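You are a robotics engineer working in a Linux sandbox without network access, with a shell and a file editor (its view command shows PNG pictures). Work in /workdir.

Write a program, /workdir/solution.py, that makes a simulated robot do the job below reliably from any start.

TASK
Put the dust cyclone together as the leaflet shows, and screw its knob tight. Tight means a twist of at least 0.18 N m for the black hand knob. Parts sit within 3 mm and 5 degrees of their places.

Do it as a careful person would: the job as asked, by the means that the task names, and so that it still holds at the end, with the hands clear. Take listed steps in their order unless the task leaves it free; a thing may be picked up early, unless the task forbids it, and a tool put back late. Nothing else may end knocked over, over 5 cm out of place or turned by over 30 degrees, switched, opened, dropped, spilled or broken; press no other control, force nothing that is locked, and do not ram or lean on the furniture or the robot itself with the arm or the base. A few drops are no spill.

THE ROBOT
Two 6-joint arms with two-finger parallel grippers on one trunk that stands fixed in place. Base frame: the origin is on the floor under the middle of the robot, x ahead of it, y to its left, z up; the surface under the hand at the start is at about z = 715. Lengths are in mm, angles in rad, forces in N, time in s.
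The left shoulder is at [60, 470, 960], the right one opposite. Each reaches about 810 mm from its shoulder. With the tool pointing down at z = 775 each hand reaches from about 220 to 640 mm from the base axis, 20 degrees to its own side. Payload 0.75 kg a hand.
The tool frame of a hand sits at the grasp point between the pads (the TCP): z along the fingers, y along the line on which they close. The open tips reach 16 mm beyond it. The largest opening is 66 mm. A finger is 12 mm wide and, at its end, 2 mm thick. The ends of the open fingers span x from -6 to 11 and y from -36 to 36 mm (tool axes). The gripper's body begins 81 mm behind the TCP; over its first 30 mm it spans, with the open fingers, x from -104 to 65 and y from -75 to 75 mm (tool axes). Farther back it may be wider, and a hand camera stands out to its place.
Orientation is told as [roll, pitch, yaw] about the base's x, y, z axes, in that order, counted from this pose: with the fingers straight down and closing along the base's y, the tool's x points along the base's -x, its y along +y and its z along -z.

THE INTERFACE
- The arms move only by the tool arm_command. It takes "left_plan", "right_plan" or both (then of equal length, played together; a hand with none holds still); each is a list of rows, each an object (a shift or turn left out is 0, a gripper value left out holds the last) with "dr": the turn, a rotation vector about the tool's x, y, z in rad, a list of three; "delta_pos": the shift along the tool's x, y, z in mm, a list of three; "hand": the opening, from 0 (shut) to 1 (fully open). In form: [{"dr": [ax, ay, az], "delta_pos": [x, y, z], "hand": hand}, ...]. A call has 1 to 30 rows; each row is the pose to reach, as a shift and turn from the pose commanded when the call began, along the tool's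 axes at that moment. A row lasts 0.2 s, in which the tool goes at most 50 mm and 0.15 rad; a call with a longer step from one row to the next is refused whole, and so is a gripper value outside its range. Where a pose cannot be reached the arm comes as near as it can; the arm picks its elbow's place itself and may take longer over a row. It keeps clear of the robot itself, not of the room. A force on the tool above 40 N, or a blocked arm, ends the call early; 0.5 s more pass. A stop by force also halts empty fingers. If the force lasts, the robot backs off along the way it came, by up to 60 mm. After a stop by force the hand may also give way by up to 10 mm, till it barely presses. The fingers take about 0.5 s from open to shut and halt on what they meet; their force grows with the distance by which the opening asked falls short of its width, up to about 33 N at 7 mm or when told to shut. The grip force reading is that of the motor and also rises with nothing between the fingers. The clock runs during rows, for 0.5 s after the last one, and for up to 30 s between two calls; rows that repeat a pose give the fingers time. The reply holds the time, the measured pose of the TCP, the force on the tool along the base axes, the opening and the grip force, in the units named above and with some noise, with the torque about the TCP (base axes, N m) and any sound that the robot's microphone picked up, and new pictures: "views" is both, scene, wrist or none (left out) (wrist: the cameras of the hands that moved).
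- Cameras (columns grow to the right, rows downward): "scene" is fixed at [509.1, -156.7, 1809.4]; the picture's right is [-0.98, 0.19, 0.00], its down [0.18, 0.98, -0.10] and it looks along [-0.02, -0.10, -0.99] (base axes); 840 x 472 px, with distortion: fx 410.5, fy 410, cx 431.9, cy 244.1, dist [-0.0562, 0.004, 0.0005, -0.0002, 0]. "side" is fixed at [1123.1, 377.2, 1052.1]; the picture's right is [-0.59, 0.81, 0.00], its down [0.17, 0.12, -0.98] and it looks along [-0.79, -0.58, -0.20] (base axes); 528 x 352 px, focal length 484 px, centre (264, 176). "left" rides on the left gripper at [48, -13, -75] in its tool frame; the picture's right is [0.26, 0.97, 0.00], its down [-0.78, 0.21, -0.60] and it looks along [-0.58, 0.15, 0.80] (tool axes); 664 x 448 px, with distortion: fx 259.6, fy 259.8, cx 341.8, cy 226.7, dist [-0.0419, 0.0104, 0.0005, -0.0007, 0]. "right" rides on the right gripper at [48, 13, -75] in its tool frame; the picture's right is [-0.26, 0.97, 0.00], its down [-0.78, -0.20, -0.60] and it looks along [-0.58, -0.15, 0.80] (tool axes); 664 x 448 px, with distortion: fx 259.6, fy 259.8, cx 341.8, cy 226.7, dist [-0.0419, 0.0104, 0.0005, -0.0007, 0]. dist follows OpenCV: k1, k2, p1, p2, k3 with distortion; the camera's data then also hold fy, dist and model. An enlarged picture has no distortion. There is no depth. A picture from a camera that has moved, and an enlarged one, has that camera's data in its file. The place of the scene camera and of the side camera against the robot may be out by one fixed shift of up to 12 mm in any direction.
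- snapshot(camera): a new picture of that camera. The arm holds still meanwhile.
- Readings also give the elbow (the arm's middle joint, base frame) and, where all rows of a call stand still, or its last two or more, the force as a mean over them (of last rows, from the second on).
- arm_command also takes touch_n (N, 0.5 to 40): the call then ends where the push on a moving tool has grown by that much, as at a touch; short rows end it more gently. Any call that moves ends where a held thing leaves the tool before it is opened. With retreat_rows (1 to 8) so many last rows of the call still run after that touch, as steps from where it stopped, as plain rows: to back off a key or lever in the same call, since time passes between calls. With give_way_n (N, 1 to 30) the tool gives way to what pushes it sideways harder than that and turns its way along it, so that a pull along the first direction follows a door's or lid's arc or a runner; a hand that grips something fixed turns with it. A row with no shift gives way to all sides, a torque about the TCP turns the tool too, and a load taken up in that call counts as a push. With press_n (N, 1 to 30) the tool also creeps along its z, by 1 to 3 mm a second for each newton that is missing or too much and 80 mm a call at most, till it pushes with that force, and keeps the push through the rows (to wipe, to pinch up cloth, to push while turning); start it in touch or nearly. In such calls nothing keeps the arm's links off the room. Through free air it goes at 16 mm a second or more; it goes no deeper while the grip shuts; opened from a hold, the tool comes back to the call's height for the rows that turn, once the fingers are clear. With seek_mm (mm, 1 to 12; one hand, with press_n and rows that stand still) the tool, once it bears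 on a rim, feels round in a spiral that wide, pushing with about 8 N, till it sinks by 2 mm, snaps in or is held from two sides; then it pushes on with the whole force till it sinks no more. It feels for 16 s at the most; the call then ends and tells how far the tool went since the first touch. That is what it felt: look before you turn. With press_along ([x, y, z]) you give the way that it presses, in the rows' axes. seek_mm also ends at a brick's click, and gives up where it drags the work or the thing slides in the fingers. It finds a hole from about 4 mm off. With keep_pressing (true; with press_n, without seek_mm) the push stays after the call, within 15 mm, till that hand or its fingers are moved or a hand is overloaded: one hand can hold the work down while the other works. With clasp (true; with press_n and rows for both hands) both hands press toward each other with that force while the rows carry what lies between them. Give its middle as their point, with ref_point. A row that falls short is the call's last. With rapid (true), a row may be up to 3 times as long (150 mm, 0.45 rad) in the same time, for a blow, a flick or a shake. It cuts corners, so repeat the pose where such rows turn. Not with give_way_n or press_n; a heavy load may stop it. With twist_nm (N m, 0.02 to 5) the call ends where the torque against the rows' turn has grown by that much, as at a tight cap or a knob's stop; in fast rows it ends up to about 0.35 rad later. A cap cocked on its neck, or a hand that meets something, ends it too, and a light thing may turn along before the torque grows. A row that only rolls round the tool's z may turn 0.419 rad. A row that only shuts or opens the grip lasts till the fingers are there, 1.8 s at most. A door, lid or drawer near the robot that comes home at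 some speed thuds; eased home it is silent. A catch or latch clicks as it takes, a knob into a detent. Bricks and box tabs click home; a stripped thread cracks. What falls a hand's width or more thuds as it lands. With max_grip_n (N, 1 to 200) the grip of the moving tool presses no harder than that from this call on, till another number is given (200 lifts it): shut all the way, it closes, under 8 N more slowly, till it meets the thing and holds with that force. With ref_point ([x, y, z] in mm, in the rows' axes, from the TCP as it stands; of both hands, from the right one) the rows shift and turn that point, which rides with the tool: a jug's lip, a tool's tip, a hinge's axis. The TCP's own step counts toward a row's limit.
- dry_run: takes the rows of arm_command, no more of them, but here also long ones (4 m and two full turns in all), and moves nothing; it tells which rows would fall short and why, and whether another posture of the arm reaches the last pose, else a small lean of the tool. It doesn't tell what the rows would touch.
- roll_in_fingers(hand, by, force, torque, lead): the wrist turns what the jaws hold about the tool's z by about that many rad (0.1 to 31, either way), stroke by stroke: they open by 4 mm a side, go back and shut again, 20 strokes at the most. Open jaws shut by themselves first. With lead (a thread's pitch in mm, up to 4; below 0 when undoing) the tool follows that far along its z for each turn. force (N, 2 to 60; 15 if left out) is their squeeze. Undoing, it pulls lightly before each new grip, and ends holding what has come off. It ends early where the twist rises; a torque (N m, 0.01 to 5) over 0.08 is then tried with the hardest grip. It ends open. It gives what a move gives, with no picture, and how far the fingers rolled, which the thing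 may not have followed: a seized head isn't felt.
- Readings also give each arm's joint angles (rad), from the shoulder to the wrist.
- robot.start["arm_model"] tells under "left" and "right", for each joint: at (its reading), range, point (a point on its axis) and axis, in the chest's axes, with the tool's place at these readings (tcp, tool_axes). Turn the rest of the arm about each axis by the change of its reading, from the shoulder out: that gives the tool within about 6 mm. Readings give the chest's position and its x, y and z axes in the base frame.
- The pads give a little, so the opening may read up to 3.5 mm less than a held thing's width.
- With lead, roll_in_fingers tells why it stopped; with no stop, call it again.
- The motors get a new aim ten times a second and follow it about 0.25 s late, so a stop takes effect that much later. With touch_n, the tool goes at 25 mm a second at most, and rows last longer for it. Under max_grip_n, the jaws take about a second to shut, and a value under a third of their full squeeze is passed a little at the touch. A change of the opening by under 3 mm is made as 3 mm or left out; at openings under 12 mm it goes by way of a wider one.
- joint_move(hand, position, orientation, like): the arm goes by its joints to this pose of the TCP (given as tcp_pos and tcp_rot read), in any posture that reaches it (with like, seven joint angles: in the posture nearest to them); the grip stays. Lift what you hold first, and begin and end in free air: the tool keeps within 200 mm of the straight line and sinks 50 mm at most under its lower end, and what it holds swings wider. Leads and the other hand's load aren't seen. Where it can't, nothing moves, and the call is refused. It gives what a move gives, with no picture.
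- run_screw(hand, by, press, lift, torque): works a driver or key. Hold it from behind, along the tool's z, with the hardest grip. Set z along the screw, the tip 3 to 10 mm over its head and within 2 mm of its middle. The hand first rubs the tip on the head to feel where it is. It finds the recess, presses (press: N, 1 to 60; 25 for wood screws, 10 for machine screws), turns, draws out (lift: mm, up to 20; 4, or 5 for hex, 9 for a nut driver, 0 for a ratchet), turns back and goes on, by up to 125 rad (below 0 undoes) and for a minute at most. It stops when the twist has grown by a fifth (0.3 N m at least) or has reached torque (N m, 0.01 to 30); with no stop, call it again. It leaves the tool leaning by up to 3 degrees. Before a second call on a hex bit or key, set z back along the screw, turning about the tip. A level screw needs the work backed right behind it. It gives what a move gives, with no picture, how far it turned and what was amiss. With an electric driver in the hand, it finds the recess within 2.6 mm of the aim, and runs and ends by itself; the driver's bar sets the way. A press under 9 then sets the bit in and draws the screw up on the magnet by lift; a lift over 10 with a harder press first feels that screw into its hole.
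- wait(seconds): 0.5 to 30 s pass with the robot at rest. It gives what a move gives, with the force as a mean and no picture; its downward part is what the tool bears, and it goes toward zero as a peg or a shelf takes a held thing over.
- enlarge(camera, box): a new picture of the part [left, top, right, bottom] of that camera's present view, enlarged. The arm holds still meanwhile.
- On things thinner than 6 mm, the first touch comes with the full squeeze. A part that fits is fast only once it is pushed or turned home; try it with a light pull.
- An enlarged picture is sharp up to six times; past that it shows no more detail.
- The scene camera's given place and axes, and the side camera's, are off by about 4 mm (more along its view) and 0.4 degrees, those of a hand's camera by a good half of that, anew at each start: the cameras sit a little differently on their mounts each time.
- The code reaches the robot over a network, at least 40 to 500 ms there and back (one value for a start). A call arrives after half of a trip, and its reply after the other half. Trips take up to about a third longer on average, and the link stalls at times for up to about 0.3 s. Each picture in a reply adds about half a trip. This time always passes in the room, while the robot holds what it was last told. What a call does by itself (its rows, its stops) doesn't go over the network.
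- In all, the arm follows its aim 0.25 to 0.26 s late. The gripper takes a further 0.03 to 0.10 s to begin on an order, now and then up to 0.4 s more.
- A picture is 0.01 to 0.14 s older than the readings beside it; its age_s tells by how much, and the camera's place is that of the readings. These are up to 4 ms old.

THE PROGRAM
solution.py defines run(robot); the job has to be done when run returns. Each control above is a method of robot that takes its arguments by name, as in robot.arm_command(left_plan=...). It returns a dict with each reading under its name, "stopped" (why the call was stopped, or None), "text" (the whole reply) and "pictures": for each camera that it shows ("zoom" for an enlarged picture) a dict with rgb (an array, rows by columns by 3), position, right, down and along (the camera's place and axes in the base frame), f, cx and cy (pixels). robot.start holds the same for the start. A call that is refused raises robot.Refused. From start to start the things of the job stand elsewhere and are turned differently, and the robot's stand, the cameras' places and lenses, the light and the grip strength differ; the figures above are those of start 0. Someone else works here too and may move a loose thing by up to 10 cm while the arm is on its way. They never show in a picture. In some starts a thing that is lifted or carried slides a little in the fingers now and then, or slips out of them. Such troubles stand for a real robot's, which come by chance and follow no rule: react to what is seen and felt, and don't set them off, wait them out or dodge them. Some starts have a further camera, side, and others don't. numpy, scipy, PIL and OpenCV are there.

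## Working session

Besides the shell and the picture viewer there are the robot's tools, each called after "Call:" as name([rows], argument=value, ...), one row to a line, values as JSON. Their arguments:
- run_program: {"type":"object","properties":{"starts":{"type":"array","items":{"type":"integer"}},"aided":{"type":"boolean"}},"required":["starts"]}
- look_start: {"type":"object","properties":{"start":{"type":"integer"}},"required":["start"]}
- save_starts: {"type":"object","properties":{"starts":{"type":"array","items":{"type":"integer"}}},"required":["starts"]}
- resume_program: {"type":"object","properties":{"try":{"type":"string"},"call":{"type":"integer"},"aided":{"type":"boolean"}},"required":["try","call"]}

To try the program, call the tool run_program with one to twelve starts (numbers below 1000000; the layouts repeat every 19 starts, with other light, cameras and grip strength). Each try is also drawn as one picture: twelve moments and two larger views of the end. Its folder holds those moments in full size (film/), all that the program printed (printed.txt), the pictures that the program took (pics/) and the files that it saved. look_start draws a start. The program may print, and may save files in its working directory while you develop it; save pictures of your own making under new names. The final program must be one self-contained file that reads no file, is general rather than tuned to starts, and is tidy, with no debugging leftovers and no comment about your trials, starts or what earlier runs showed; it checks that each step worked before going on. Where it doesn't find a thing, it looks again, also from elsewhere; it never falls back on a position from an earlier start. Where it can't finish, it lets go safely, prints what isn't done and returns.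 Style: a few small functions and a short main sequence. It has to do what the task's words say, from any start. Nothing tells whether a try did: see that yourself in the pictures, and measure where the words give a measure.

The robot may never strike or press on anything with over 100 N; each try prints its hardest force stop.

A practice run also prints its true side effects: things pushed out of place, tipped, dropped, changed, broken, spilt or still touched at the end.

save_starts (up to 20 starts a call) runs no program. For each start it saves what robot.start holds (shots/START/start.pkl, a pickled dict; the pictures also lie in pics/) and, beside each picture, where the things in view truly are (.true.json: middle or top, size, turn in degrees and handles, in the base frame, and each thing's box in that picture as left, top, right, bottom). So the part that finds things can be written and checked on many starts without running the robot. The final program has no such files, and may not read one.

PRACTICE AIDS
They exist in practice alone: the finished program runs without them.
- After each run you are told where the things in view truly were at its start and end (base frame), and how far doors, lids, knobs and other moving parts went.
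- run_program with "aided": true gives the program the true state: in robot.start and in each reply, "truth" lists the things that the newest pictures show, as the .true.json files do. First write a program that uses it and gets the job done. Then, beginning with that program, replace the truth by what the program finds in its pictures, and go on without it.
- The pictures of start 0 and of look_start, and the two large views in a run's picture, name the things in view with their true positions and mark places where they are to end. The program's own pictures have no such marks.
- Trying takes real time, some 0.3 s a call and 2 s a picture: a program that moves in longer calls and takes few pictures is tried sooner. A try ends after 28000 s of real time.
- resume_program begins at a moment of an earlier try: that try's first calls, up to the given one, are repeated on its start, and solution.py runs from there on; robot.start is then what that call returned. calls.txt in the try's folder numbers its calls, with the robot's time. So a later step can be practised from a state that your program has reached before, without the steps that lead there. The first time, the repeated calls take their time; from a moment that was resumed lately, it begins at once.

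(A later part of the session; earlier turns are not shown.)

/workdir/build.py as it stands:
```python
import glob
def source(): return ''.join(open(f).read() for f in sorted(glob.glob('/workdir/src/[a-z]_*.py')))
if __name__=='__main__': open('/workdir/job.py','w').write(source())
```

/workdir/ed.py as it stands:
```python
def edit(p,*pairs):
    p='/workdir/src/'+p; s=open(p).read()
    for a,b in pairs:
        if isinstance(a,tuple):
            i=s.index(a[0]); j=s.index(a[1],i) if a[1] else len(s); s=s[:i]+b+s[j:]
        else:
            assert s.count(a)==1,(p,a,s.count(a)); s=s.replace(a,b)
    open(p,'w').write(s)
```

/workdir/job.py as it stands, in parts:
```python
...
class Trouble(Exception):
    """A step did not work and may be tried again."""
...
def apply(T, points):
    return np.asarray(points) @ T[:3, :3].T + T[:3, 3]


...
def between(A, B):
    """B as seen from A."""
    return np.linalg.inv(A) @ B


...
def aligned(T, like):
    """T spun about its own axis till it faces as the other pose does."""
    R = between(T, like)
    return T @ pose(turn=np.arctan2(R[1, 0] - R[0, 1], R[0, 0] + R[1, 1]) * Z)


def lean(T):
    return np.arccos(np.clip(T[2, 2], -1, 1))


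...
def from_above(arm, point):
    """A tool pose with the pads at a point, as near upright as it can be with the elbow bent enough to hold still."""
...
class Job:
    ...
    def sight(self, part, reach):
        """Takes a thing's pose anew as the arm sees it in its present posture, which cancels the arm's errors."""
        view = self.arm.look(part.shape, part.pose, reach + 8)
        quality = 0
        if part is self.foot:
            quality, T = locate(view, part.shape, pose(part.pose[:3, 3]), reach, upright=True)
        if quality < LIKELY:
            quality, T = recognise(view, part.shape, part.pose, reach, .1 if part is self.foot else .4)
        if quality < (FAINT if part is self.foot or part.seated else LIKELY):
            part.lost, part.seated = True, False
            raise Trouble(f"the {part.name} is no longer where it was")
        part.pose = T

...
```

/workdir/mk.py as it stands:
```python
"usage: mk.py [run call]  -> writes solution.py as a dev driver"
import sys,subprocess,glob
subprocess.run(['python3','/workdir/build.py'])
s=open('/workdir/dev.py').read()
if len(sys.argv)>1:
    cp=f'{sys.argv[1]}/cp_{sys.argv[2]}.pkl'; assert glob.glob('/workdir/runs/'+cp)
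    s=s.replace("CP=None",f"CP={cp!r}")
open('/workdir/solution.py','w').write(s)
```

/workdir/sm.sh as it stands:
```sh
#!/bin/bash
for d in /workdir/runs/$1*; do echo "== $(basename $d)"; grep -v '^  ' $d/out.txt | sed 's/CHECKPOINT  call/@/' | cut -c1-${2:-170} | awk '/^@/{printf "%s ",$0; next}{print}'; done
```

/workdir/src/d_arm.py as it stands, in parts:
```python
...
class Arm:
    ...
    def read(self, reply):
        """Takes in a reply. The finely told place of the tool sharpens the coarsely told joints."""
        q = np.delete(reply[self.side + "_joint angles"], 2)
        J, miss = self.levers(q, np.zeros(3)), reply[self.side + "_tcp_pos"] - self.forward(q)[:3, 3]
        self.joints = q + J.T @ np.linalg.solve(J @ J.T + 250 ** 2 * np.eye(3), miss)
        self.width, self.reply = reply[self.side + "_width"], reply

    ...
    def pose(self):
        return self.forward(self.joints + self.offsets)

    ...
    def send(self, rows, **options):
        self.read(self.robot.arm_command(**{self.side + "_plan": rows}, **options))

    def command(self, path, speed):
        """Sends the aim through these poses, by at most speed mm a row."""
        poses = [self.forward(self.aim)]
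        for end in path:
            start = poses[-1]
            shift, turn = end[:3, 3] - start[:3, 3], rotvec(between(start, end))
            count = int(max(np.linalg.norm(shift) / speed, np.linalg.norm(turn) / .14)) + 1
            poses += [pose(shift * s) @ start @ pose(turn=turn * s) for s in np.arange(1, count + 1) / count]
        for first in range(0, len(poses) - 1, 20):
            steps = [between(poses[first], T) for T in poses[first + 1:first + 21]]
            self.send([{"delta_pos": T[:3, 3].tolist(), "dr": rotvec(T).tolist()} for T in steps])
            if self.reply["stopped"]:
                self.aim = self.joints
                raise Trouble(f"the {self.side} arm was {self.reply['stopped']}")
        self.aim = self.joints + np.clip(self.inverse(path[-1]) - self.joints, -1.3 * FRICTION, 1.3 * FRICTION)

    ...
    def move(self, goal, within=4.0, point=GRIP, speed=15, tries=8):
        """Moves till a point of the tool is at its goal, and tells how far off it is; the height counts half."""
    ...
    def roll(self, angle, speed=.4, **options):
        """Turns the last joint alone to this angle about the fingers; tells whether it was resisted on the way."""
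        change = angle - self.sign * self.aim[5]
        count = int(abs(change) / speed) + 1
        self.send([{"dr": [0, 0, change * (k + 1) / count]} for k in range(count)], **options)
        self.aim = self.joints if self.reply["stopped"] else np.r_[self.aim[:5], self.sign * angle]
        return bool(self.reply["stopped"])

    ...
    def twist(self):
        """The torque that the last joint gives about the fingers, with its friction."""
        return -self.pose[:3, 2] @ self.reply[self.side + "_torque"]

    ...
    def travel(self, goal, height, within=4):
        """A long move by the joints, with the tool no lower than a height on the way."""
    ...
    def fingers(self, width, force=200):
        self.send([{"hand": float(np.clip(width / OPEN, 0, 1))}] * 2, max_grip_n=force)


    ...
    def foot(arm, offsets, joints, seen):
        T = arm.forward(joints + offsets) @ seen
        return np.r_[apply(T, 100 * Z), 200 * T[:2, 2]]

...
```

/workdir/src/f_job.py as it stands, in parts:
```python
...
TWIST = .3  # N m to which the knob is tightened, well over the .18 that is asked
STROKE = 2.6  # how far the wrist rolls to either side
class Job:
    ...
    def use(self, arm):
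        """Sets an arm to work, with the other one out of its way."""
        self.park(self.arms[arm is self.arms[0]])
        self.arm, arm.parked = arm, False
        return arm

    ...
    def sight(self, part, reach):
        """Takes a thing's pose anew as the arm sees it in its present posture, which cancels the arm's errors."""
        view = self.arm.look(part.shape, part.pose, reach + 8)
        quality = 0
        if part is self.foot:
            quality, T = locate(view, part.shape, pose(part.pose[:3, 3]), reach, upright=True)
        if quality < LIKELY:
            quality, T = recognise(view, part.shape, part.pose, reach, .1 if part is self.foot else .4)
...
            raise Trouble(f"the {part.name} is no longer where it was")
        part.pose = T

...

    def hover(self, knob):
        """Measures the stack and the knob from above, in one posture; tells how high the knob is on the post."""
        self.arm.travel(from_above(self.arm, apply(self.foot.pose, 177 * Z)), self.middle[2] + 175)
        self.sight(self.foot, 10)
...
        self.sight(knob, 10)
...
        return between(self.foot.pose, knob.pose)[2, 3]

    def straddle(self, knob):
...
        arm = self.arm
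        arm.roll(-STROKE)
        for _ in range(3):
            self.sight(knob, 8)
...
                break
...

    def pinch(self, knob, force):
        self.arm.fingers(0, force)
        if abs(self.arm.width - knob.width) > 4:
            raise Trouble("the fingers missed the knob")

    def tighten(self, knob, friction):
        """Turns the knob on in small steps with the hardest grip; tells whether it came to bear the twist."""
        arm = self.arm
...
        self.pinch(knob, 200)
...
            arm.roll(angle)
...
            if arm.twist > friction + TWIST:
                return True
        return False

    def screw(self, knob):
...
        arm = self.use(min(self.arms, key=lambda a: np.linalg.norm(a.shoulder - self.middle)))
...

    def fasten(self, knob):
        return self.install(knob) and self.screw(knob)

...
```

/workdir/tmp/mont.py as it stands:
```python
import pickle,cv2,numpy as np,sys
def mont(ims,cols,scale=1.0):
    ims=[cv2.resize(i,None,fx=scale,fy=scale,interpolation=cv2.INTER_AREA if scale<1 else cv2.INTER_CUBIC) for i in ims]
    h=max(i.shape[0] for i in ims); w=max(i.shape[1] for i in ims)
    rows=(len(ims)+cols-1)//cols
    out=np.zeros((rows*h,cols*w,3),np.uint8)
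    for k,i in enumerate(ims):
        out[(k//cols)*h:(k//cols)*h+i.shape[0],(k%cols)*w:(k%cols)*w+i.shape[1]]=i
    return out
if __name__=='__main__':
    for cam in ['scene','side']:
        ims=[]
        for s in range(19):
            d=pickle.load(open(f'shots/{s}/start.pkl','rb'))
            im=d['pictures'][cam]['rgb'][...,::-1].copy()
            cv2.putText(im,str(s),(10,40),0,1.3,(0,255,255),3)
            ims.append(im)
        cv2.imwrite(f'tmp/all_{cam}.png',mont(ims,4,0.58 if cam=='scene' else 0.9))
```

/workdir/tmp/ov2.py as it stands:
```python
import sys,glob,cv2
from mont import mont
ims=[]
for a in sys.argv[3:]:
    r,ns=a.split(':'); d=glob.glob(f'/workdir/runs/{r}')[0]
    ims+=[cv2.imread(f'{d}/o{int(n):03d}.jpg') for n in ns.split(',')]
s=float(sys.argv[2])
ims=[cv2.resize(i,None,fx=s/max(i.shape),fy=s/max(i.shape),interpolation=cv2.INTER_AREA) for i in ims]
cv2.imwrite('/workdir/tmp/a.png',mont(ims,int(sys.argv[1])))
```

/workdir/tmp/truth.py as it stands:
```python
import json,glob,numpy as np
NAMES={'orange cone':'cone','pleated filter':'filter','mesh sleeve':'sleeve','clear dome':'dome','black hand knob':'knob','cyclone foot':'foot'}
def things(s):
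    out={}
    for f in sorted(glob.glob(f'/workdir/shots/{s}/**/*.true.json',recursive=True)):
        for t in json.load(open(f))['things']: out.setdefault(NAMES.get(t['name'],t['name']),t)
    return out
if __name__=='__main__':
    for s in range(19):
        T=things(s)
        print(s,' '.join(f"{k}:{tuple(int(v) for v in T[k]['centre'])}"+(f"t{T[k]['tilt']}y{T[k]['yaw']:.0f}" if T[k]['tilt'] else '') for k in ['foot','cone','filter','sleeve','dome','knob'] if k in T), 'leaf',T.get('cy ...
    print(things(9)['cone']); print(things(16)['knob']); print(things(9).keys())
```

```bash
cd /workdir; d=$(ls -d runs/*_start28 | tail -1); echo $d; cut -c1-210 $d/out.txt | sed 's/moved \[[^]]*\] //; s/recog knob//; s/ tilt \[[^]]*\]//; s/\.0\b//g' | awk '/^    /{printf "%s",$0; n++; if(n%4==0)print ""; next}{print}' | tail -62
```

```text
runs/030_start28
CHECKPOINT  call 378 t 693
  [1] locate knob q=0.62 at [475.7 -28.1 860.4] in tool [14.4 -1.2 48.8] 0.2s ('true', [474, -21, 873], 0)
  [2] locate stack q=0.65 at [475.8 -27.9 726.3] in tool [ 28.9   3.1 181.5] 0.2s
  [3]  q=0.74 at [475.1 -27.8 860.8] in tool [ 7.2  3.  48.8] 0.2s ('true', [474, -21, 873], 0)
  [4]  q=0.79 at [475.  -29.  860.8] in tool [-8.   2.5 42.2] 0.2s ('true', [474, -21, 873], 0)
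  [5]  q=0.70 at [474.6 -28.9 861.1] in tool [-0.4 -1.4 17. ] 0.2s ('true', [474, -21, 873], 0)
  fingers (0, 3) 33.2 5.9 t 726.3
STROKE
    3    ([-0.2, -2.5, 1.4], 33.2, 0.12)    ([474, -23, 873], 0, -134)    ([0.9, -2.4, 3.4], 33.2, 0.09)
    ([474, -24, 873], 1, 154)    ([2.1, -2.7, 3], 33.8, 0.11)    ([474, -23, 873], 1, 79)    ([1.3, -2.2, 3.7], 33.2, 0.17)
    ([475, -21, 873], 2, 4)  [6]  q=0.76 at [473.9 -33.1 859.7] in tool [-5.8  3.7 23.3] 0.2s ('true', [473, -25, 872], 0)
  [7]  q=0.71 at [473.9 -33.4 860.2] in tool [ 0.2  0.2 15.7] 0.2s ('true', [473, -25, 872], 0)
  fingers (0, 3) 33.5 4 t 750.6
STROKE
    3    ([-0.1, -0.3, 1.2], 33.5, 0.07)    ([471, -29, 873], 2, -72)
    ([1.2, 0.1, 3.2], 33.2, 0.13)    ([471, -28, 873], 1, -147)    ([2.1, -0.8, 3], 33.5, 0.15)    ([472, -27, 872], 1, 137)
    ([2.4, -0.1, 2.4], 33.2, 0.13)    ([474, -25, 871], 0, 62)  [8]  q=0.77 at [475.  -32.9 859. ] in tool [-0.8 -0.2 25.7] 0.2s ('true', [474, -25, 871], 0)
  [9]  q=0.76 at [474.7 -33.2 858.8] in tool [-1.  -0.9 22.3] 0.2s ('true', [474, -25, 871], 0)
  fingers (0, 3) 32.9 3.6 t 774.8
STROKE
    3    ([1.3, 1.1, 2.9], 33.2, 0.12)
    ([474, -27, 873], 1, -14)    ([2.3, 0.7, 3.3], 32.9, 0.13)    ([474, -27, 872], 0, -88)    ([2.5, 0.1, 2.5], 33.5, 0.11)
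    ([474, -27, 870], 0, -163)    ([1.8, 1.1, 2.8], 33.5, 0.11)    ([474, -26, 870], 0, 122)  [10]  q=0.75 at [474.8 -33.8 858. ] in tool [-3.1  0.5 25.4] 0.2s ('true', [474, -26, 870], 0)
  [11]  q=0.75 at [474.7 -33.9 857.9] in tool [-1.2 -0.3 21.8] 0.2s ('true', [474, -26, 870], 0)
  fingers (0, 5) 32.9 4.1 t 796.6
STROKE
    5
    ([-0.4, -0.7, 0.5], 33.2, 0.09)    ([473, -28, 870], 1, 47)    ([-0.9, -1, 1.9], 32.9, 0.14)    ([474, -27, 870], 1, -28)
    ([-0.9, -0.6, 1.6], 33.2, 0.08)    ([474, -27, 870], 1, -103)    ([-0.9, -0.9, 2.3], 33.2, 0.07)    ([473, -28, 870], 1, -179)
  [12]  q=0.73 at [474.6 -33.6 856.7] in tool [-2.3 -0.1 23.6] 0.2s ('true', [474, -25, 869], 0)
  [13]  q=0.66 at [474.6 -33.6 857. ] in tool [-1.4  0.5 15.7] 0.2s ('true', [474, -25, 869], 0)
  fingers (0, 5) 32.9 7.2 t 820.8
STROKE
    5    ([-0.9, -2, 1.3], 33.2, 0.12)    ([473, -27, 870], 1, 106)    ([0, -1.5, 1.9], 32.9, 0.1)
    ([474, -27, 869], 0, 31)    ([0.2, -1.3, 2], 33.2, 0.13)    ([474, -27, 868], 0, -44)    ([0.6, -0.6, 2.3], 32.9, 0.06)
    ([475, -26, 868], 0, -119)  [14]  q=0.75 at [475.3 -33.7 855.8] in tool [-1.6  1.2 26.1] 0.2s ('true', [475, -26, 868], 0)
  [15]  q=0.69 at [475.3 -34.  856. ] in tool [ 0.2 -0.1 19.1] 0.2s ('true', [475, -26, 868], 0)
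  fingers (0, 5) 32.9 6.6 t 841
STROKE
    5    ([0.7, 1.2, -0.4], 32.9, 0.1)    ([474, -26, 868], 0, 166)
    ([2.1, 1.6, -0.9], 32.5, 0.12)    ([474, -26, 867], 0, 91)    ([2.1, 0.6, -2.7], 32.9, 0.12)    ([474, -25, 867], 0, 17)
    ([1.1, 0.6, -2.5], 32.5, 0.11)    ([474, -25, 867], 0, -58)  [16]  q=0.68 at [475.  -33.5 854.8] in tool [ 1.2  3.1 19. ] 0.2s ('true', [474, -25, 867], 0)
  [17]  q=0.70 at [474.9 -33.3 854.8] in tool [-2.6 -0.4 19.8] 0.2s ('true', [474, -25, 867], 0)
  fingers (0, 8) 32.9 6.8 t 864.8
STROKE
    8    ([-0.3, -0.4, -0.2], 32.9, 0.16)
    ([475, -23, 867], 1, -132)    ([-1.7, -1.3, 0.4], 32.9, 0.13)    ([477, -24, 867], 1, 153)    ([-2.6, -1.1, -0.8], 32.9, 0.09)
    ([476, -26, 867], 1, 77)    ([-1.9, 1.6, -1.2], 32.5, 0.13)    ([475, -24, 866], 0, 2)  [18]  q=0.77 at [475.1 -32.2 853.7] in tool [-3.   1.1 28.5] 0.2s ('true', [475, -24, 866], 0)
```

```bash
cd /workdir && python3 - <<'E'
from ed import edit
edit('f_job.py',
('''        if quality < (FAINT if part is self.foot or part.seated else LIKELY):
            part.lost, part.seated = True, False
            raise''','''        part.lost = quality < (FAINT if part is self.foot or part.seated else LIKELY)
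        if part.lost:
            raise'''),
(('    def hover(','    def fasten('),'''    def hover(self, knob):
        """Measures the stack and the knob from above, in one posture; tells how high the knob is on the post."""
        self.arm.travel(from_above(self.arm, apply(self.foot.pose, 177 * Z)), self.middle[2] + 175)
        self.sight(self.foot, 10)
        knob.pose, knob.seated = self.foot.pose @ pose(131 * Z), False
        self.sight(knob, 10)
        knob.seated = True
        return between(self.foot.pose, knob.pose)[2, 3]

    def straddle(self, knob):
        """Rolls the open hand back and sets its axis on the knob's, a little toward the middle of the jig."""
        arm = self.arm
        arm.roll(-STROKE)
        for _ in range(3):
            self.sight(knob, 8)
            nudge = np.clip((self.foot.pose - knob.pose)[:2, 3], -1, 1)
            tool = aligned(from_above(arm, knob.pose[:3, 3] + [*nudge, 10]), arm.pose)
            if np.linalg.norm((tool - arm.pose)[:3, 3] * [1, 1, .5]) < 2:
                break
            arm.move(tool, 1, np.zeros(3), tries=3)

    def pinch(self, knob, force):
        self.arm.fingers(0, force)
        if abs(self.arm.width - knob.width) > 4:
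            raise Trouble("the fingers missed the knob")

    def tighten(self, knob, friction):
        """Turns the knob on in small steps with the hardest grip; tells whether it came to bear the twist."""
        arm = self.arm
        arm.roll(-.3)
        self.pinch(knob, 200)
        for angle in np.arange(-.26, .5, .04):
            arm.roll(angle)
            print("  twist", round(angle, 2), round(arm.twist, 2), arm.width, round(friction, 2))  # DEBUG
            if arm.twist > friction + TWIST:
                return True
        return False

    def screw(self, knob):
        """Spins the knob down with a grip too light to rock the stack, and tightens it once it sinks no more."""
        arm = self.use(min(self.arms, key=lambda a: np.linalg.norm(a.shoulder - self.middle)))
        arm.fingers(knob.width + 13)
        self.hover(knob)
        level, frictions, tight = np.inf, [], False
        for _ in range(16):
            self.straddle(knob)
            print("stroke", between(self.foot.pose, knob.pose)[:3, 3], np.degrees(lean(knob.pose)).round(1), "lean", round(180 - np.degrees(lean(arm.pose)), 1), "in tool", between(arm.pose, knob.pose)[:3, 3])  # DEBUG
            if knob.pose[2, 3] < level - .45:
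                level = knob.pose[2, 3]
                self.pinch(knob, 4)
                arm.roll(STROKE, .3)
            else:
                level, tight = np.inf, self.tighten(knob, np.median(frictions))
            arm.fingers(knob.width + 13)
            if tight:
                height = self.hover(knob)
                print("knob at", height, np.degrees(lean(self.foot.pose)))  # DEBUG
                return height < 130
            arm.roll(-1)
            arm.roll(1)
            frictions.append(arm.twist)
        return False

'''))
E
grep -n "def roll" -A8 src/d_arm.py
```

```text
120:    def roll(self, angle, speed=.4, **options):
121-        """Turns the last joint alone to this angle about the fingers; tells whether it was resisted on the way."""
122-        change = angle - self.sign * self.aim[5]
123-        count = int(abs(change) / speed) + 1
124-        self.send([{"dr": [0, 0, change * (k + 1) / count]} for k in range(count)], **options)
125-        self.aim = self.joints if self.reply["stopped"] else np.r_[self.aim[:5], self.sign * angle]
126-        return bool(self.reply["stopped"])
127-
128-    @property
```

```bash
cd /workdir && python3 - <<'E'
from ed import edit
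edit('f_job.py',
('''        """Rolls the open hand back and sets its axis on the knob's, a little toward the middle of the jig."""
        arm = self.arm
        arm.roll(-STROKE)
''','''        """Sets the open hand's axis on the knob's, a little toward where the foot stood at first."""
        arm = self.arm
'''),
('''            self.straddle(knob)
''','''            arm.roll(-STROKE)
            frictions.append(-arm.twist)
            self.straddle(knob)
'''),
('''            arm.roll(-1)
            arm.roll(1)
            frictions.append(arm.twist)
''',''),
("arm.roll(STROKE, .3)","arm.roll(STROKE)"))
edit('d_arm.py',
(('    def roll(','    @property\n    def twist'),'''    def roll(self, angle):
        """Turns the last joint alone to this angle about the fingers."""
        change = angle - self.sign * self.aim[5]
        count = int(abs(change) / .35) + 1
        self.send([{"dr": [0, 0, change * (k + 1) / count]} for k in range(count)])
        self.aim = np.r_[self.aim[:5], self.sign * angle]

'''),
('''        self.read(self.robot.arm_command(**{self.side + "_plan": rows}, **options))
''','''        self.read(self.robot.arm_command(**{self.side + "_plan": rows}, **options))
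        if self.reply["stopped"]:
            self.aim = self.joints
            raise Trouble(f"the {self.side} arm was {self.reply['stopped']}")
'''),
('''            if self.reply["stopped"]:
                self.aim = self.joints
                raise Trouble(f"the {self.side} arm was {self.reply['stopped']}")
''',''))
E
grep -h "Trying again" runs/02*/out.txt runs/01*/out.txt | sort | uniq -c; grep -h -i -o "stopped[^,]*" runs/025*/calls.txt | sort | uniq -c | head; python3 mk.py 025_start28 378
```

```text
      4 Trying again: no hand reaches the cone.
     11 Trying again: no hand reaches the knob.
      3 Trying again: the cone is no longer where it was.
      1 Trying again: the fingers missed the knob.
     17 Trying again: the foot is no longer where it was.
      1 Trying again: the knob does not sit in the hand.
      5 Trying again: the knob is no longer where it was.
      1 Trying again: the knob lies otherwise than it seemed.
      1 Trying again: the left arm was stopped in row 4 (left hand): the force on the tool passed its limit at 46 N (the readings are from after the stop); the commanded pose is now the measured one.
      1 Trying again: the right arm was stopped in row 6 (right hand): the held thing left the tool; the commanded pose is now the measured one.grep: runs/01*/out.txt: No such file or directory
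```

```bash
cd /workdir && python3 mk.py && python3 -c "import job" && python3 tmp/plantest.py 16
```

```text
16 ['con:r 30/30', 'fil:l 30/30', 'sle:r 10/10', 'dom:r 10/10', 'knob:RELAY l pick lean 10 to [491. 152. 752.] lean 57 residual 43 q[  18.   60.   72.   63.   70. -127.]', 'kno:l 30/30'] 7.6
```

Call:
run_program(starts=[54,47,51,52])

```text
start 54: the program ran to its end; ended at 1041 s after 625 calls; force stops 0; side effects: cy knob is still touched; picture: runs/031_start54/film.png
truly, at the start (base frame, mm): orange cone middle [498.0, 42.0, 749.0], turned -21.0 degrees; pleated filter middle [420.0, 126.0, 753.0], turned 144.0 degrees; mesh sleeve middle [369.0, -290.0, 753.0], turned 28.0 degrees; clear dome middle [498.0, -251.0, 774.0], turned 104.0 degrees; black hand knob middle [559.0, 155.0, 732.0], turned -90.0 degrees; cyclone foot middle [454.0, -70.0, 797.0], turned -90.0 degrees; grey job board middle [435.0, -70.0, 729.0], turned -90.0 degrees; cyclone leaflet middle [438.0, -570.0, 848.0], turned -91.0 degrees; hand vacuum cord middle [626.0, -375.0, 721.0]; black hand vacuum plug middle [645.0, -100.0, 734.0], turned -25.0 degrees
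truly, at the end (base frame, mm): orange cone middle [487.0, 6.0, 759.0], turned 75.0 degrees; pleated filter middle [492.0, 10.0, 807.0], turned -100.0 degrees; mesh sleeve middle [492.0, 10.0, 807.0], turned -136.0 degrees; clear dome middle [492.0, 10.0, 812.0], turned -170.0 degrees; black hand knob middle [497.0, 15.0, 869.0], turned -65.0 degrees; cyclone foot middle [476.0, -4.0, 803.0], turned -49.0 degrees; grey job board middle [435.0, -70.0, 729.0], turned -90.0 degrees; black hand vacuum plug middle [645.0, -100.0, 734.0], turned -25.0 degrees; grit crumb by the sockets middle [686.0, 94.0, 717.0], turned 55.0 degrees; grit crumb by the sockets middle [689.0, 123.0, 718.0], turned 22.0 degrees; grit crumb middle [726.0, 11.0, 718.0], turned -130.0 degrees; grit crumb middle [728.0, -16.0, 718.0], turned 107.0 degrees; steel parts dish middle [750.0, 175.0, 723.0], turned 94.0 degrees; hand vacuum cord middle [626.0, -375.0, 721.0]
truly, parts that move: dust cup release button slides from 0 (shut) to 3 (open) mm: -0 at the start, -0 to -0 on the way, -0 at the end; hand vacuum switch turns from -11 (shut) to 11 (open) degrees: -11 at the start, -11 to -11 on the way, -11 at the end
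Failure('too many attempts')

start 47: the program ran to its end; ended at 1020 s after 643 calls; force stops 0; side effects: none; picture: runs/031_start47/film.png
truly, at the start (base frame, mm): orange cone middle [493.0, 276.0, 737.0], turned 127.0 degrees; pleated filter middle [409.0, 101.0, 753.0], turned -160.0 degrees; mesh sleeve middle [369.0, -189.0, 753.0], turned -115.0 degrees; clear dome middle [490.0, -147.0, 774.0], turned 12.0 degrees; black hand knob middle [536.0, 223.0, 737.0], turned 8.0 degrees; cyclone foot middle [454.0, -20.0, 797.0], turned -90.0 degrees; grey job board middle [435.0, -20.0, 729.0], turned -90.0 degrees; black hand vacuum plug middle [645.0, -50.0, 734.0], turned -25.0 degrees
truly, at the end (base frame, mm): orange cone middle [474.0, -26.0, 755.0], turned 64.0 degrees; pleated filter middle [474.0, -26.0, 803.0], turned -102.0 degrees; mesh sleeve middle [474.0, -26.0, 803.0], turned -38.0 degrees; clear dome middle [474.0, -25.0, 808.0], turned 47.0 degrees; black hand knob middle [475.0, -25.0, 866.0], turned -97.0 degrees; cyclone leaflet middle [436.0, -537.0, 848.0], turned -93.0 degrees; hand vacuum cord middle [626.0, -325.0, 721.0]

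start 51: the program ran to its end; ended at 327 s after 232 calls; force stops 0; side effects: none; picture: runs/031_start51/film.png
truly, at the start (base frame, mm): orange cone middle [336.0, 244.0, 737.0], turned 176.0 degrees; pleated filter middle [428.0, 124.0, 753.0], turned 40.0 degrees; mesh sleeve middle [372.0, -170.0, 753.0], turned 67.0 degrees; clear dome middle [350.0, -286.0, 774.0], turned 143.0 degrees; black hand knob middle [418.0, 19.0, 737.0], turned -95.0 degrees; cyclone foot middle [354.0, -70.0, 797.0], turned -90.0 degrees; grey job board middle [335.0, -70.0, 729.0], turned -90.0 degrees; black hand vacuum plug middle [545.0, -100.0, 734.0], turned -25.0 degrees; hand vacuum cord middle [526.0, -375.0, 721.0]; silver hand vacuum middle [634.0, -393.0, 797.0], turned 85.0 degrees; hand vacuum switch middle [711.0, -400.0, 864.0], turned to -11.0 degrees (shut -11.0, open 11.0); dust cup release button middle [712.0, -374.0, 826.0], slid to -0.0 (shut 0.0, open 3.0); steel parts dish middle [650.0, 175.0, 723.0], turned 94.0 degrees
truly, at the end (base frame, mm): orange cone middle [336.0, 244.0, 737.0], turned 176.0 degrees; pleated filter middle [428.0, 124.0, 753.0], turned 40.0 degrees; mesh sleeve middle [372.0, -170.0, 753.0], turned 67.0 degrees; clear dome middle [350.0, -286.0, 774.0], turned 143.0 degrees; black hand knob middle [418.0, 19.0, 737.0], turned -95.0 degrees; cyclone foot middle [354.0, -70.0, 797.0], turned -90.0 degrees; grey job board middle [335.0, -70.0, 729.0], turned -90.0 degrees; black hand vacuum plug middle [545.0, -100.0, 734.0], turned -25.0 degrees; hand vacuum cord middle [526.0, -375.0, 721.0]
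truly, parts that move: hand vacuum switch turns from -11 (shut) to 11 (open) degrees: -11 at the start, -11 to -11 on the way, -11 at the end; dust cup release button slides from 0 (shut) to 3 (open) mm: -0 at the start, -0 to -0 on the way, -0 at the end; fan speed knob turns from 0 (shut) to 100 (open) degrees: 0 at the start, 0 to 0 on the way, 0 at the end; fan rotor turns from 0 (shut) to 360 (open) degrees: -0 at the start, -0 to -0 on the way, -0 at the end
Failure('not found: cone')

start 52: the program ran to its end; ended at 666 s after 466 calls; force stops 0; side effects: none; picture: runs/031_start52/film.png
truly, at the start (base frame, mm): orange cone middle [368.0, 148.0, 749.0], turned -78.0 degrees; pleated filter middle [507.0, 122.0, 748.0], turned 138.0 degrees; mesh sleeve middle [323.0, -214.0, 753.0], turned -166.0 degrees; clear dome middle [427.0, -293.0, 774.0], turned 14.0 degrees; black hand knob middle [401.0, 218.0, 725.0], turned -134.0 degrees; cyclone foot middle [404.0, -70.0, 797.0], turned -90.0 degrees; grey job board middle [385.0, -70.0, 729.0], turned -90.0 degrees; black hand vacuum plug middle [595.0, -100.0, 734.0], turned -25.0 degrees; hand vacuum cord middle [576.0, -375.0, 721.0]; cyclone leaflet middle [395.0, -583.0, 848.0], turned -87.0 degrees
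truly, at the end (base frame, mm): orange cone middle [420.0, -75.0, 755.0], turned -171.0 degrees; pleated filter middle [420.0, -75.0, 803.0], turned 79.0 degrees; mesh sleeve middle [421.0, -74.0, 803.0], turned -165.0 degrees; clear dome middle [420.0, -75.0, 808.0], turned -119.0 degrees; black hand knob middle [421.0, -75.0, 866.0], turned -108.0 degrees; cyclone leaflet middle [395.0, -583.0, 848.0], turned -87.0 degrees; hand vacuum cord middle [576.0, -375.0, 721.0]; hand vacuum switch middle [761.0, -400.0, 864.0], turned to -11.0 degrees (shut -11.0, open 11.0); silver hand vacuum middle [684.0, -393.0, 797.0], turned 85.0 degrees; cyclone foot middle [401.0, -74.0, 797.0], turned -95.0 degrees; dust cup release button middle [762.0, -374.0, 826.0], slid to -0.0 (shut 0.0, open 3.0)
truly, parts that move: dust cup release button slides from 0 (shut) to 3 (open) mm: -0 at the start, -0 to -0 on the way, -0 at the end; hand vacuum switch turns from -11 (shut) to 11 (open) degrees: -11 at the start, -11 to -11 on the way, -11 at the end
```

```bash
cd /workdir; ./sm.sh 031 130 | grep -v -E "^(peck 0|end )" | sed 's/call //g'
```

```text
== 031_start47
@ 0 t 0.0 @ 130 t 211.0 cone left [72.9 34.6 40. ]
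@ 173 t 284.9 @ 179 t 293.2 filter left [ 0.4 24.8 25. ]
@ 215 t 352.4 @ 218 t 355.5 sleeve right [ 0.2 15.2 15. ]
@ 259 t 428.2 @ 261 t 429.4 dome right [ 0.4 19.7 20. ]
@ 289 t 475.5 @ 292 t 478.1 knob left [ 0.5 25.3 25. ]
@ 332 t 547.9 stroke [  0.8  -2.1 134.4] 0.4 lean 7.5 in tool [-1.3  1.9 20.8]
stroke [  3.3  -6.6 133.7] 0.4 lean 5.9 in tool [-0.5 -0.1 20.8]
stroke [  3.3  -6.7 132.7] 0.4 lean 6.3 in tool [-2.2  0.8 20.6]
stroke [  3.   -6.8 131.8] 0.5 lean 6.2 in tool [-0.6  0.8 19. ]
stroke [  2.8  -6.5 130.7] 0.7 lean 6.0 in tool [-0.8  0.9 19. ]
stroke [  2.8  -7.  129.6] 0.3 lean 6.0 in tool [-1.6  0.5 20.6]
stroke [  4.3  -7.6 129.4] 1.0 lean 5.9 in tool [-0.3  0.9 20.7]
stroke [  5.   -7.8 128.9] 0.3 lean 5.5 in tool [-0.7  0.2 19.9]
stroke [  3.7  -7.4 127.8] 0.4 lean 5.3 in tool [-0.  -0.4 18.5]
Trying again: the right arm was stopped in row 15 (right hand): the held thing left the tool; the commanded pose is now the measur
@ 449 t 732.9 stroke [  0.3  -2.  127. ] 0.3 lean 5.8 in tool [-0.4  2.2 21.4]
Trying again: the right arm was stopped in row 6 (right hand): the held thing left the tool; the commanded pose is now the measure
@ 470 t 764.1 stroke [  1.   -1.9 126.8] 0.5 lean 5.8 in tool [-1.5  0.5 21. ]
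Trying again: the right arm was stopped in row 7 (right hand): the held thing left the tool; the commanded pose is now the measure
@ 484 t 785.1 stroke [  1.3  -1.6 126.9] 0.6 lean 6.0 in tool [-1.2  1.1 21.2]
Trying again: the right arm was stopped in row 6 (right hand): the held thing left the tool; the commanded pose is now the measure
@ 499 t 805.7 stroke [  0.9  -1.7 127.3] 0.7 lean 5.7 in tool [-0.2  0.6 17.4]
Trying again: the right arm was stopped in row 15 (right hand): the held thing left the tool; the commanded pose is now the measur
@ 514 t 829.5 stroke [  1.4  -1.7 126.7] 0.3 lean 5.9 in tool [-0.7  0.9 20.8]
Trying again: the right arm was stopped in row 8 (right hand): the held thing left the tool; the commanded pose is now the measure
@ 529 t 856.0 stroke [  1.   -1.6 127.1] 0.6 lean 6.1 in tool [-1.2  2.3 17.8]
Trying again: the right arm was stopped in row 4 (right hand): the held thing left the tool; the commanded pose is now the measure
@ 551 t 883.7 stroke [  1.2  -1.6 126.9] 0.7 lean 6.1 in tool [-0.7  0.9 21.5]
Trying again: the right arm was stopped in row 5 (right hand): the held thing left the tool; the commanded pose is now the measure
@ 565 t 904.2 stroke [  1.4  -1.8 126.9] 0.6 lean 5.9 in tool [-1.9  1.1 18.2]
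Trying again: the right arm was stopped in row 7 (right hand): the held thing left the tool; the commanded pose is now the measure
@ 580 t 927.0 stroke [  1.2  -1.7 126.9] 0.6 lean 6.1 in tool [-0.6  2.3 18.6]
Trying again: the right arm was stopped in row 15 (right hand): the held thing left the tool; the commanded pose is now the measur
@ 600 t 955.4 stroke [  1.4  -1.1 127.3] 0.6 lean 6.1 in tool [-1.2  1.3 20.2]
stroke [  2.4  -1.3 127.6] 0.4 lean 5.8 in tool [ 0.3  1.2 18.7]
knob at 127.19120503348154 0.0
@ 638 t 1008.8 @ 639 t 1011.5 DONE
== 031_start51
@ 0 t 0.0 Traceback (most recent last):
job.Failure: not found: cone
== 031_start52
@ 0 t 0.0 @ 126 t 194.1 cone left [ 0.2 25.1 25. ]
@ 167 t 257.3 @ 169 t 258.2 filter left [24.9  1.4 25. ]
@ 208 t 304.4 @ 211 t 306.7 sleeve right [0.2 0.2 0. ]
@ 254 t 369.9 @ 256 t 370.9 dome right [ 0.2 10.  10. ]
@ 293 t 423.0 @ 296 t 425.3 knob left [ 0.1 25.  25. ]
peck 1 [-0.  0.  0.] [  0.4   1.  138.3] [  1.2  -0.  134.3]
@ 352 t 502.5 stroke [ -1.8  -0.1 134.7] 0.7 lean 0.1 in tool [-0.9  0.8 19. ]
stroke [ -1.6  -2.9 133.8] 0.6 lean 0.5 in tool [ 0.2  1.2 17.6]
stroke [ -2.3  -5.3 132.7] 0.6 lean 0.3 in tool [-1.   0.2 18.7]
stroke [ -2.   -8.3 132. ] 0.1 lean 0.3 in tool [-1.5  1.2 21.1]
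stroke [ -2.   -8.4 130.8] 0.4 lean 0.4 in tool [-3.1  0.3 21.1]
stroke [  0.2  -9.1 130.4] 0.4 lean 0.2 in tool [-1.5  1.9 19.3]
stroke [ -0.9  -8.4 129.8] 0.5 lean 0.3 in tool [-2.5 -0.  21.4]
stroke [ -1.1  -8.3 128.6] 0.3 lean 0.4 in tool [-0.7 -0.2 21.9]
stroke [ -1.   -8.4 127.7] 0.1 lean 0.2 in tool [-1.  -1.1 21.9]
stroke [ -1.5  -7.9 127.4] 0.8 lean 0.2 in tool [-1.7  1.  21.6]
knob at 127.10647814488402 0.0
@ 461 t 656.5 @ 462 t 658.3 DONE
== 031_start54
@ 0 t 0.0 @ 102 t 168.0 cone left [ 0.2 29.8 30. ]
@ 144 t 250.4 @ 146 t 251.8 filter left [ 0.2 30.2 30. ]
@ 188 t 318.7 @ 191 t 321.1 sleeve right [ 1.  10.5 10. ]
@ 233 t 399.5 @ 235 t 400.7 dome right [ 0.6 15.2 15. ]
@ 270 t 456.4 @ 273 t 458.9 knob left [ 89.3  13.  -57.3]
@ 300 t 510.0 knob left [47.9 18.2 30. ]
peck 1 [-0.  0.  0.] [  1.1  -0.2 138.6] [  1.2  -1.  135.3]
@ 372 t 651.5 stroke [ -0.2  -1.8 134.5] 0.6 lean 0.9 in tool [-1.7  2.  23.3]
stroke [ -0.5  -4.3 133.5] 0.4 lean 0.1 in tool [-0.2 -0.1 19.1]
stroke [ -0.6  -8.2 132.5] 0.5 lean 0.0 in tool [-1.   0.4 20.3]
stroke [  0.1  -8.7 132. ] 0.5 lean 0.4 in tool [-1.7  1.1 22.8]
stroke [ -0.7  -9.3 130.7] 0.2 lean 0.2 in tool [-1.1  0.5 18.7]
stroke [ -1.4  -8.6 129.7] 0.3 lean 0.2 in tool [-1.3 -0.5 19.9]
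stroke [ -1.1  -8.8 128.7] 0.5 lean 0.3 in tool [-0.2 -0.3 18. ]
stroke [ -1.1  -8.5 127.4] 0.5 lean 0.3 in tool [-0.8 -1.  19.6]
Trying again: the right arm was stopped in row 15 (right hand): the held thing left the tool; the commanded pose is now the measur
@ 452 t 791.2 stroke [ -0.3  -1.8 127.1] 0.4 lean 0.2 in tool [-0.6 -0.4 19.5]
Trying again: the right arm was stopped in row 10 (right hand): the held thing left the tool; the commanded pose is now the measur
@ 468 t 818.1 stroke [  0.4  -1.4 127.9] 7.1 lean 1.0 in tool [ 1.3  0.8 18.7]
Trying again: the right arm was stopped in row 8 (right hand): the held thing left the tool; the commanded pose is now the measure
@ 482 t 840.7 Trying again: the foot is no longer where it was.
@ 488 t 847.2 stroke [  0.2  -1.3 127.1] 0.4 lean 3.0 in tool [-0.1 -0.5 19.7]
Trying again: the right arm was stopped in row 9 (right hand): the held thing left the tool; the commanded pose is now the measure
@ 510 t 881.4 stroke [ -0.3  -1.7 126.7] 0.7 lean 6.7 in tool [-1.9 -0.6 20.5]
Trying again: the right arm was stopped in row 6 (right hand): the held thing left the tool; the commanded pose is now the measure
@ 524 t 900.9 stroke [  0.4  -1.9 127.2] 0.7 lean 7.0 in tool [ 0.6  1.3 19. ]
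Trying again: the right arm was stopped in row 8 (right hand): the held thing left the tool; the commanded pose is now the measure
@ 539 t 922.7 stroke [  0.3  -1.4 127.1] 0.8 lean 9.7 in tool [-1.6  1.3 21.3]
Trying again: the right arm was stopped in row 11 (right hand): the held thing left the tool; the commanded pose is now the measur
@ 558 t 947.2 stroke [  0.5  -1.5 126.8] 0.8 lean 12.6 in tool [-2.4  1.2 20.6]
Trying again: the right arm was stopped in row 7 (right hand): the held thing left the tool; the commanded pose is now the measure
@ 573 t 969.7 stroke [  0.9  -1.5 126.7] 0.9 lean 13.2 in tool [-1.5  1.5 19.1]
Trying again: the right arm was stopped in row 10 (right hand): the held thing left the tool; the commanded pose is now the measur
@ 588 t 991.0 stroke [  0.2  -1.6 126.9] 0.8 lean 17.3 in tool [-4.6  2.1 19.8]
Trying again: the right arm was stopped in row 5 (right hand): the held thing left the tool; the commanded pose is now the measure
@ 603 t 1010.9 stroke [  3.4   2.2 126.7] 4.8 lean 17.1 in tool [-3.9  3.1 21.4]
Trying again: the right arm was stopped in row 9 (right hand): the held thing left the tool; the commanded pose is now the measure
Traceback (most recent last):
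job.Failure: too many attempts
```

```bash
cd /workdir && grep -E "cone" runs/031_start51/out.txt | sed 's/moved.*//' | cut -c1-150 | awk '/candidates/{c=$0} /recog/{split($0,a,"at \\["); split(a[2],b," "); if ($0 ~ /at \[ ?3[0-9][0-9]\.[0-9]? +2[0-9][0-9]/) print $0}' | head -30; grep -c candidates runs/031_start51/out.txt; grep "calib" runs/031_start51/out.txt | tail -1 | cut -c1-150
```

```text
  [34] recog cone q=0.23 at [328.9 230.8 720.5] tilt [-2.3  1. ] 
  [39] recog cone q=0.20 at [331.4 237.4 714.5] tilt [-1.   0.2] 
  [41] recog cone q=0.16 at [380.2 217.9 721.2] tilt [ 0.8 -0.5] 
  [43] recog cone q=0.17 at [384.  298.5 733. ] tilt [-2.   1.9] 
  [48] recog cone q=0.16 at [308.  201.2 743. ] tilt [-54.7   6.8] 
  [54] recog cone q=0.27 at [332.3 218.4 731.8] tilt [ 7.8 55.4] 
  [56] recog cone q=0.19 at [331.8 236.1 713.3] tilt [-1.8 -0.5] 
  [58] recog cone q=0.23 at [349.4 252.2 749.6] tilt [-40.7 -36.7] 
  [59] recog cone q=0.24 at [329.1 215.  742.5] tilt [ 9.4 54.1] 
  [60] recog cone q=0.18 at [357.9 250.3 740. ] tilt [-52.7 -17.6] 
  [61] recog cone q=0.20 at [331.2 235.4 715.6] tilt [-1.2  1.5] 
  [62] recog cone q=0.15 at [334.7 205.2 731.8] tilt [-47.5  27.9] 
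  [64] recog cone q=0.23 at [326.9 219.8 748.6] tilt [10.4 54.3] 
  [65] recog cone q=0.40 at [307.7 245.7 751.9] tilt [ 53.8 -19.4] 
  [66] recog cone q=0.20 at [356.  249.7 727.4] tilt [-52.5 -16.2] 
  [67] recog cone q=0.19 at [321.6 228.3 727. ] tilt [3.3 0.4] 
  [68] recog cone q=0.35 at [343.8 269.  754.4] tilt [ 7.7 52.1] 
  [69] recog cone q=0.21 at [343.5 226.4 733.4] tilt [-10.   54.2] 
  [70] recog cone q=0.34 at [367.2 279.3 752.2] tilt [17.4 46.4] 
  [97] recog cone q=0.21 at [344.4 218.  713.6] tilt [-24.8   5.5] 
  [104] recog cone q=0.20 at [324.8 214.5 738.1] tilt [10.3 54.4] 
  [105] recog cone q=0.37 at [306.2 243.7 757.8] tilt [ 51.  -23.2] 
  [106] recog cone q=0.19 at [350.6 240.3 757.4] tilt [-53.1 -16.7] 
  [107] recog cone q=0.20 at [319.2 236.8 728.6] tilt [ 0.3 -0.4] 
  [108] recog cone q=0.39 at [317.5 267.7 761.8] tilt [ 0.8 53.3] 
  [112] recog cone q=0.30 at [389.1 252.4 754.8] tilt [  0.1 -55.6] 
  [119] recog cone q=0.25 at [328.3 205.7 737.7] tilt [ 9.7 54.7] 
  [120] recog cone q=0.21 at [345.2 207.2 736.9] tilt [-55.2   7.5] 
  [122] recog cone q=0.20 at [333.5 230.1 719.3] tilt [0.5 0. ] 
27
  calib foot [373.5 -68.9 725.1] [array([ 0.4,  0.4,  0. , -1.8, -0.3,  0.2]), array([ 1.7,  0.5, -0.1, -3.7, -0.9, -4.2])] res [array([1. , 0.5, 0.7]
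```

```bash
cd /workdir/tmp;  python3 ov2.py 4 400 031_start51:34,54,64,65,68,105,108,119
```

```text
(no output)
```

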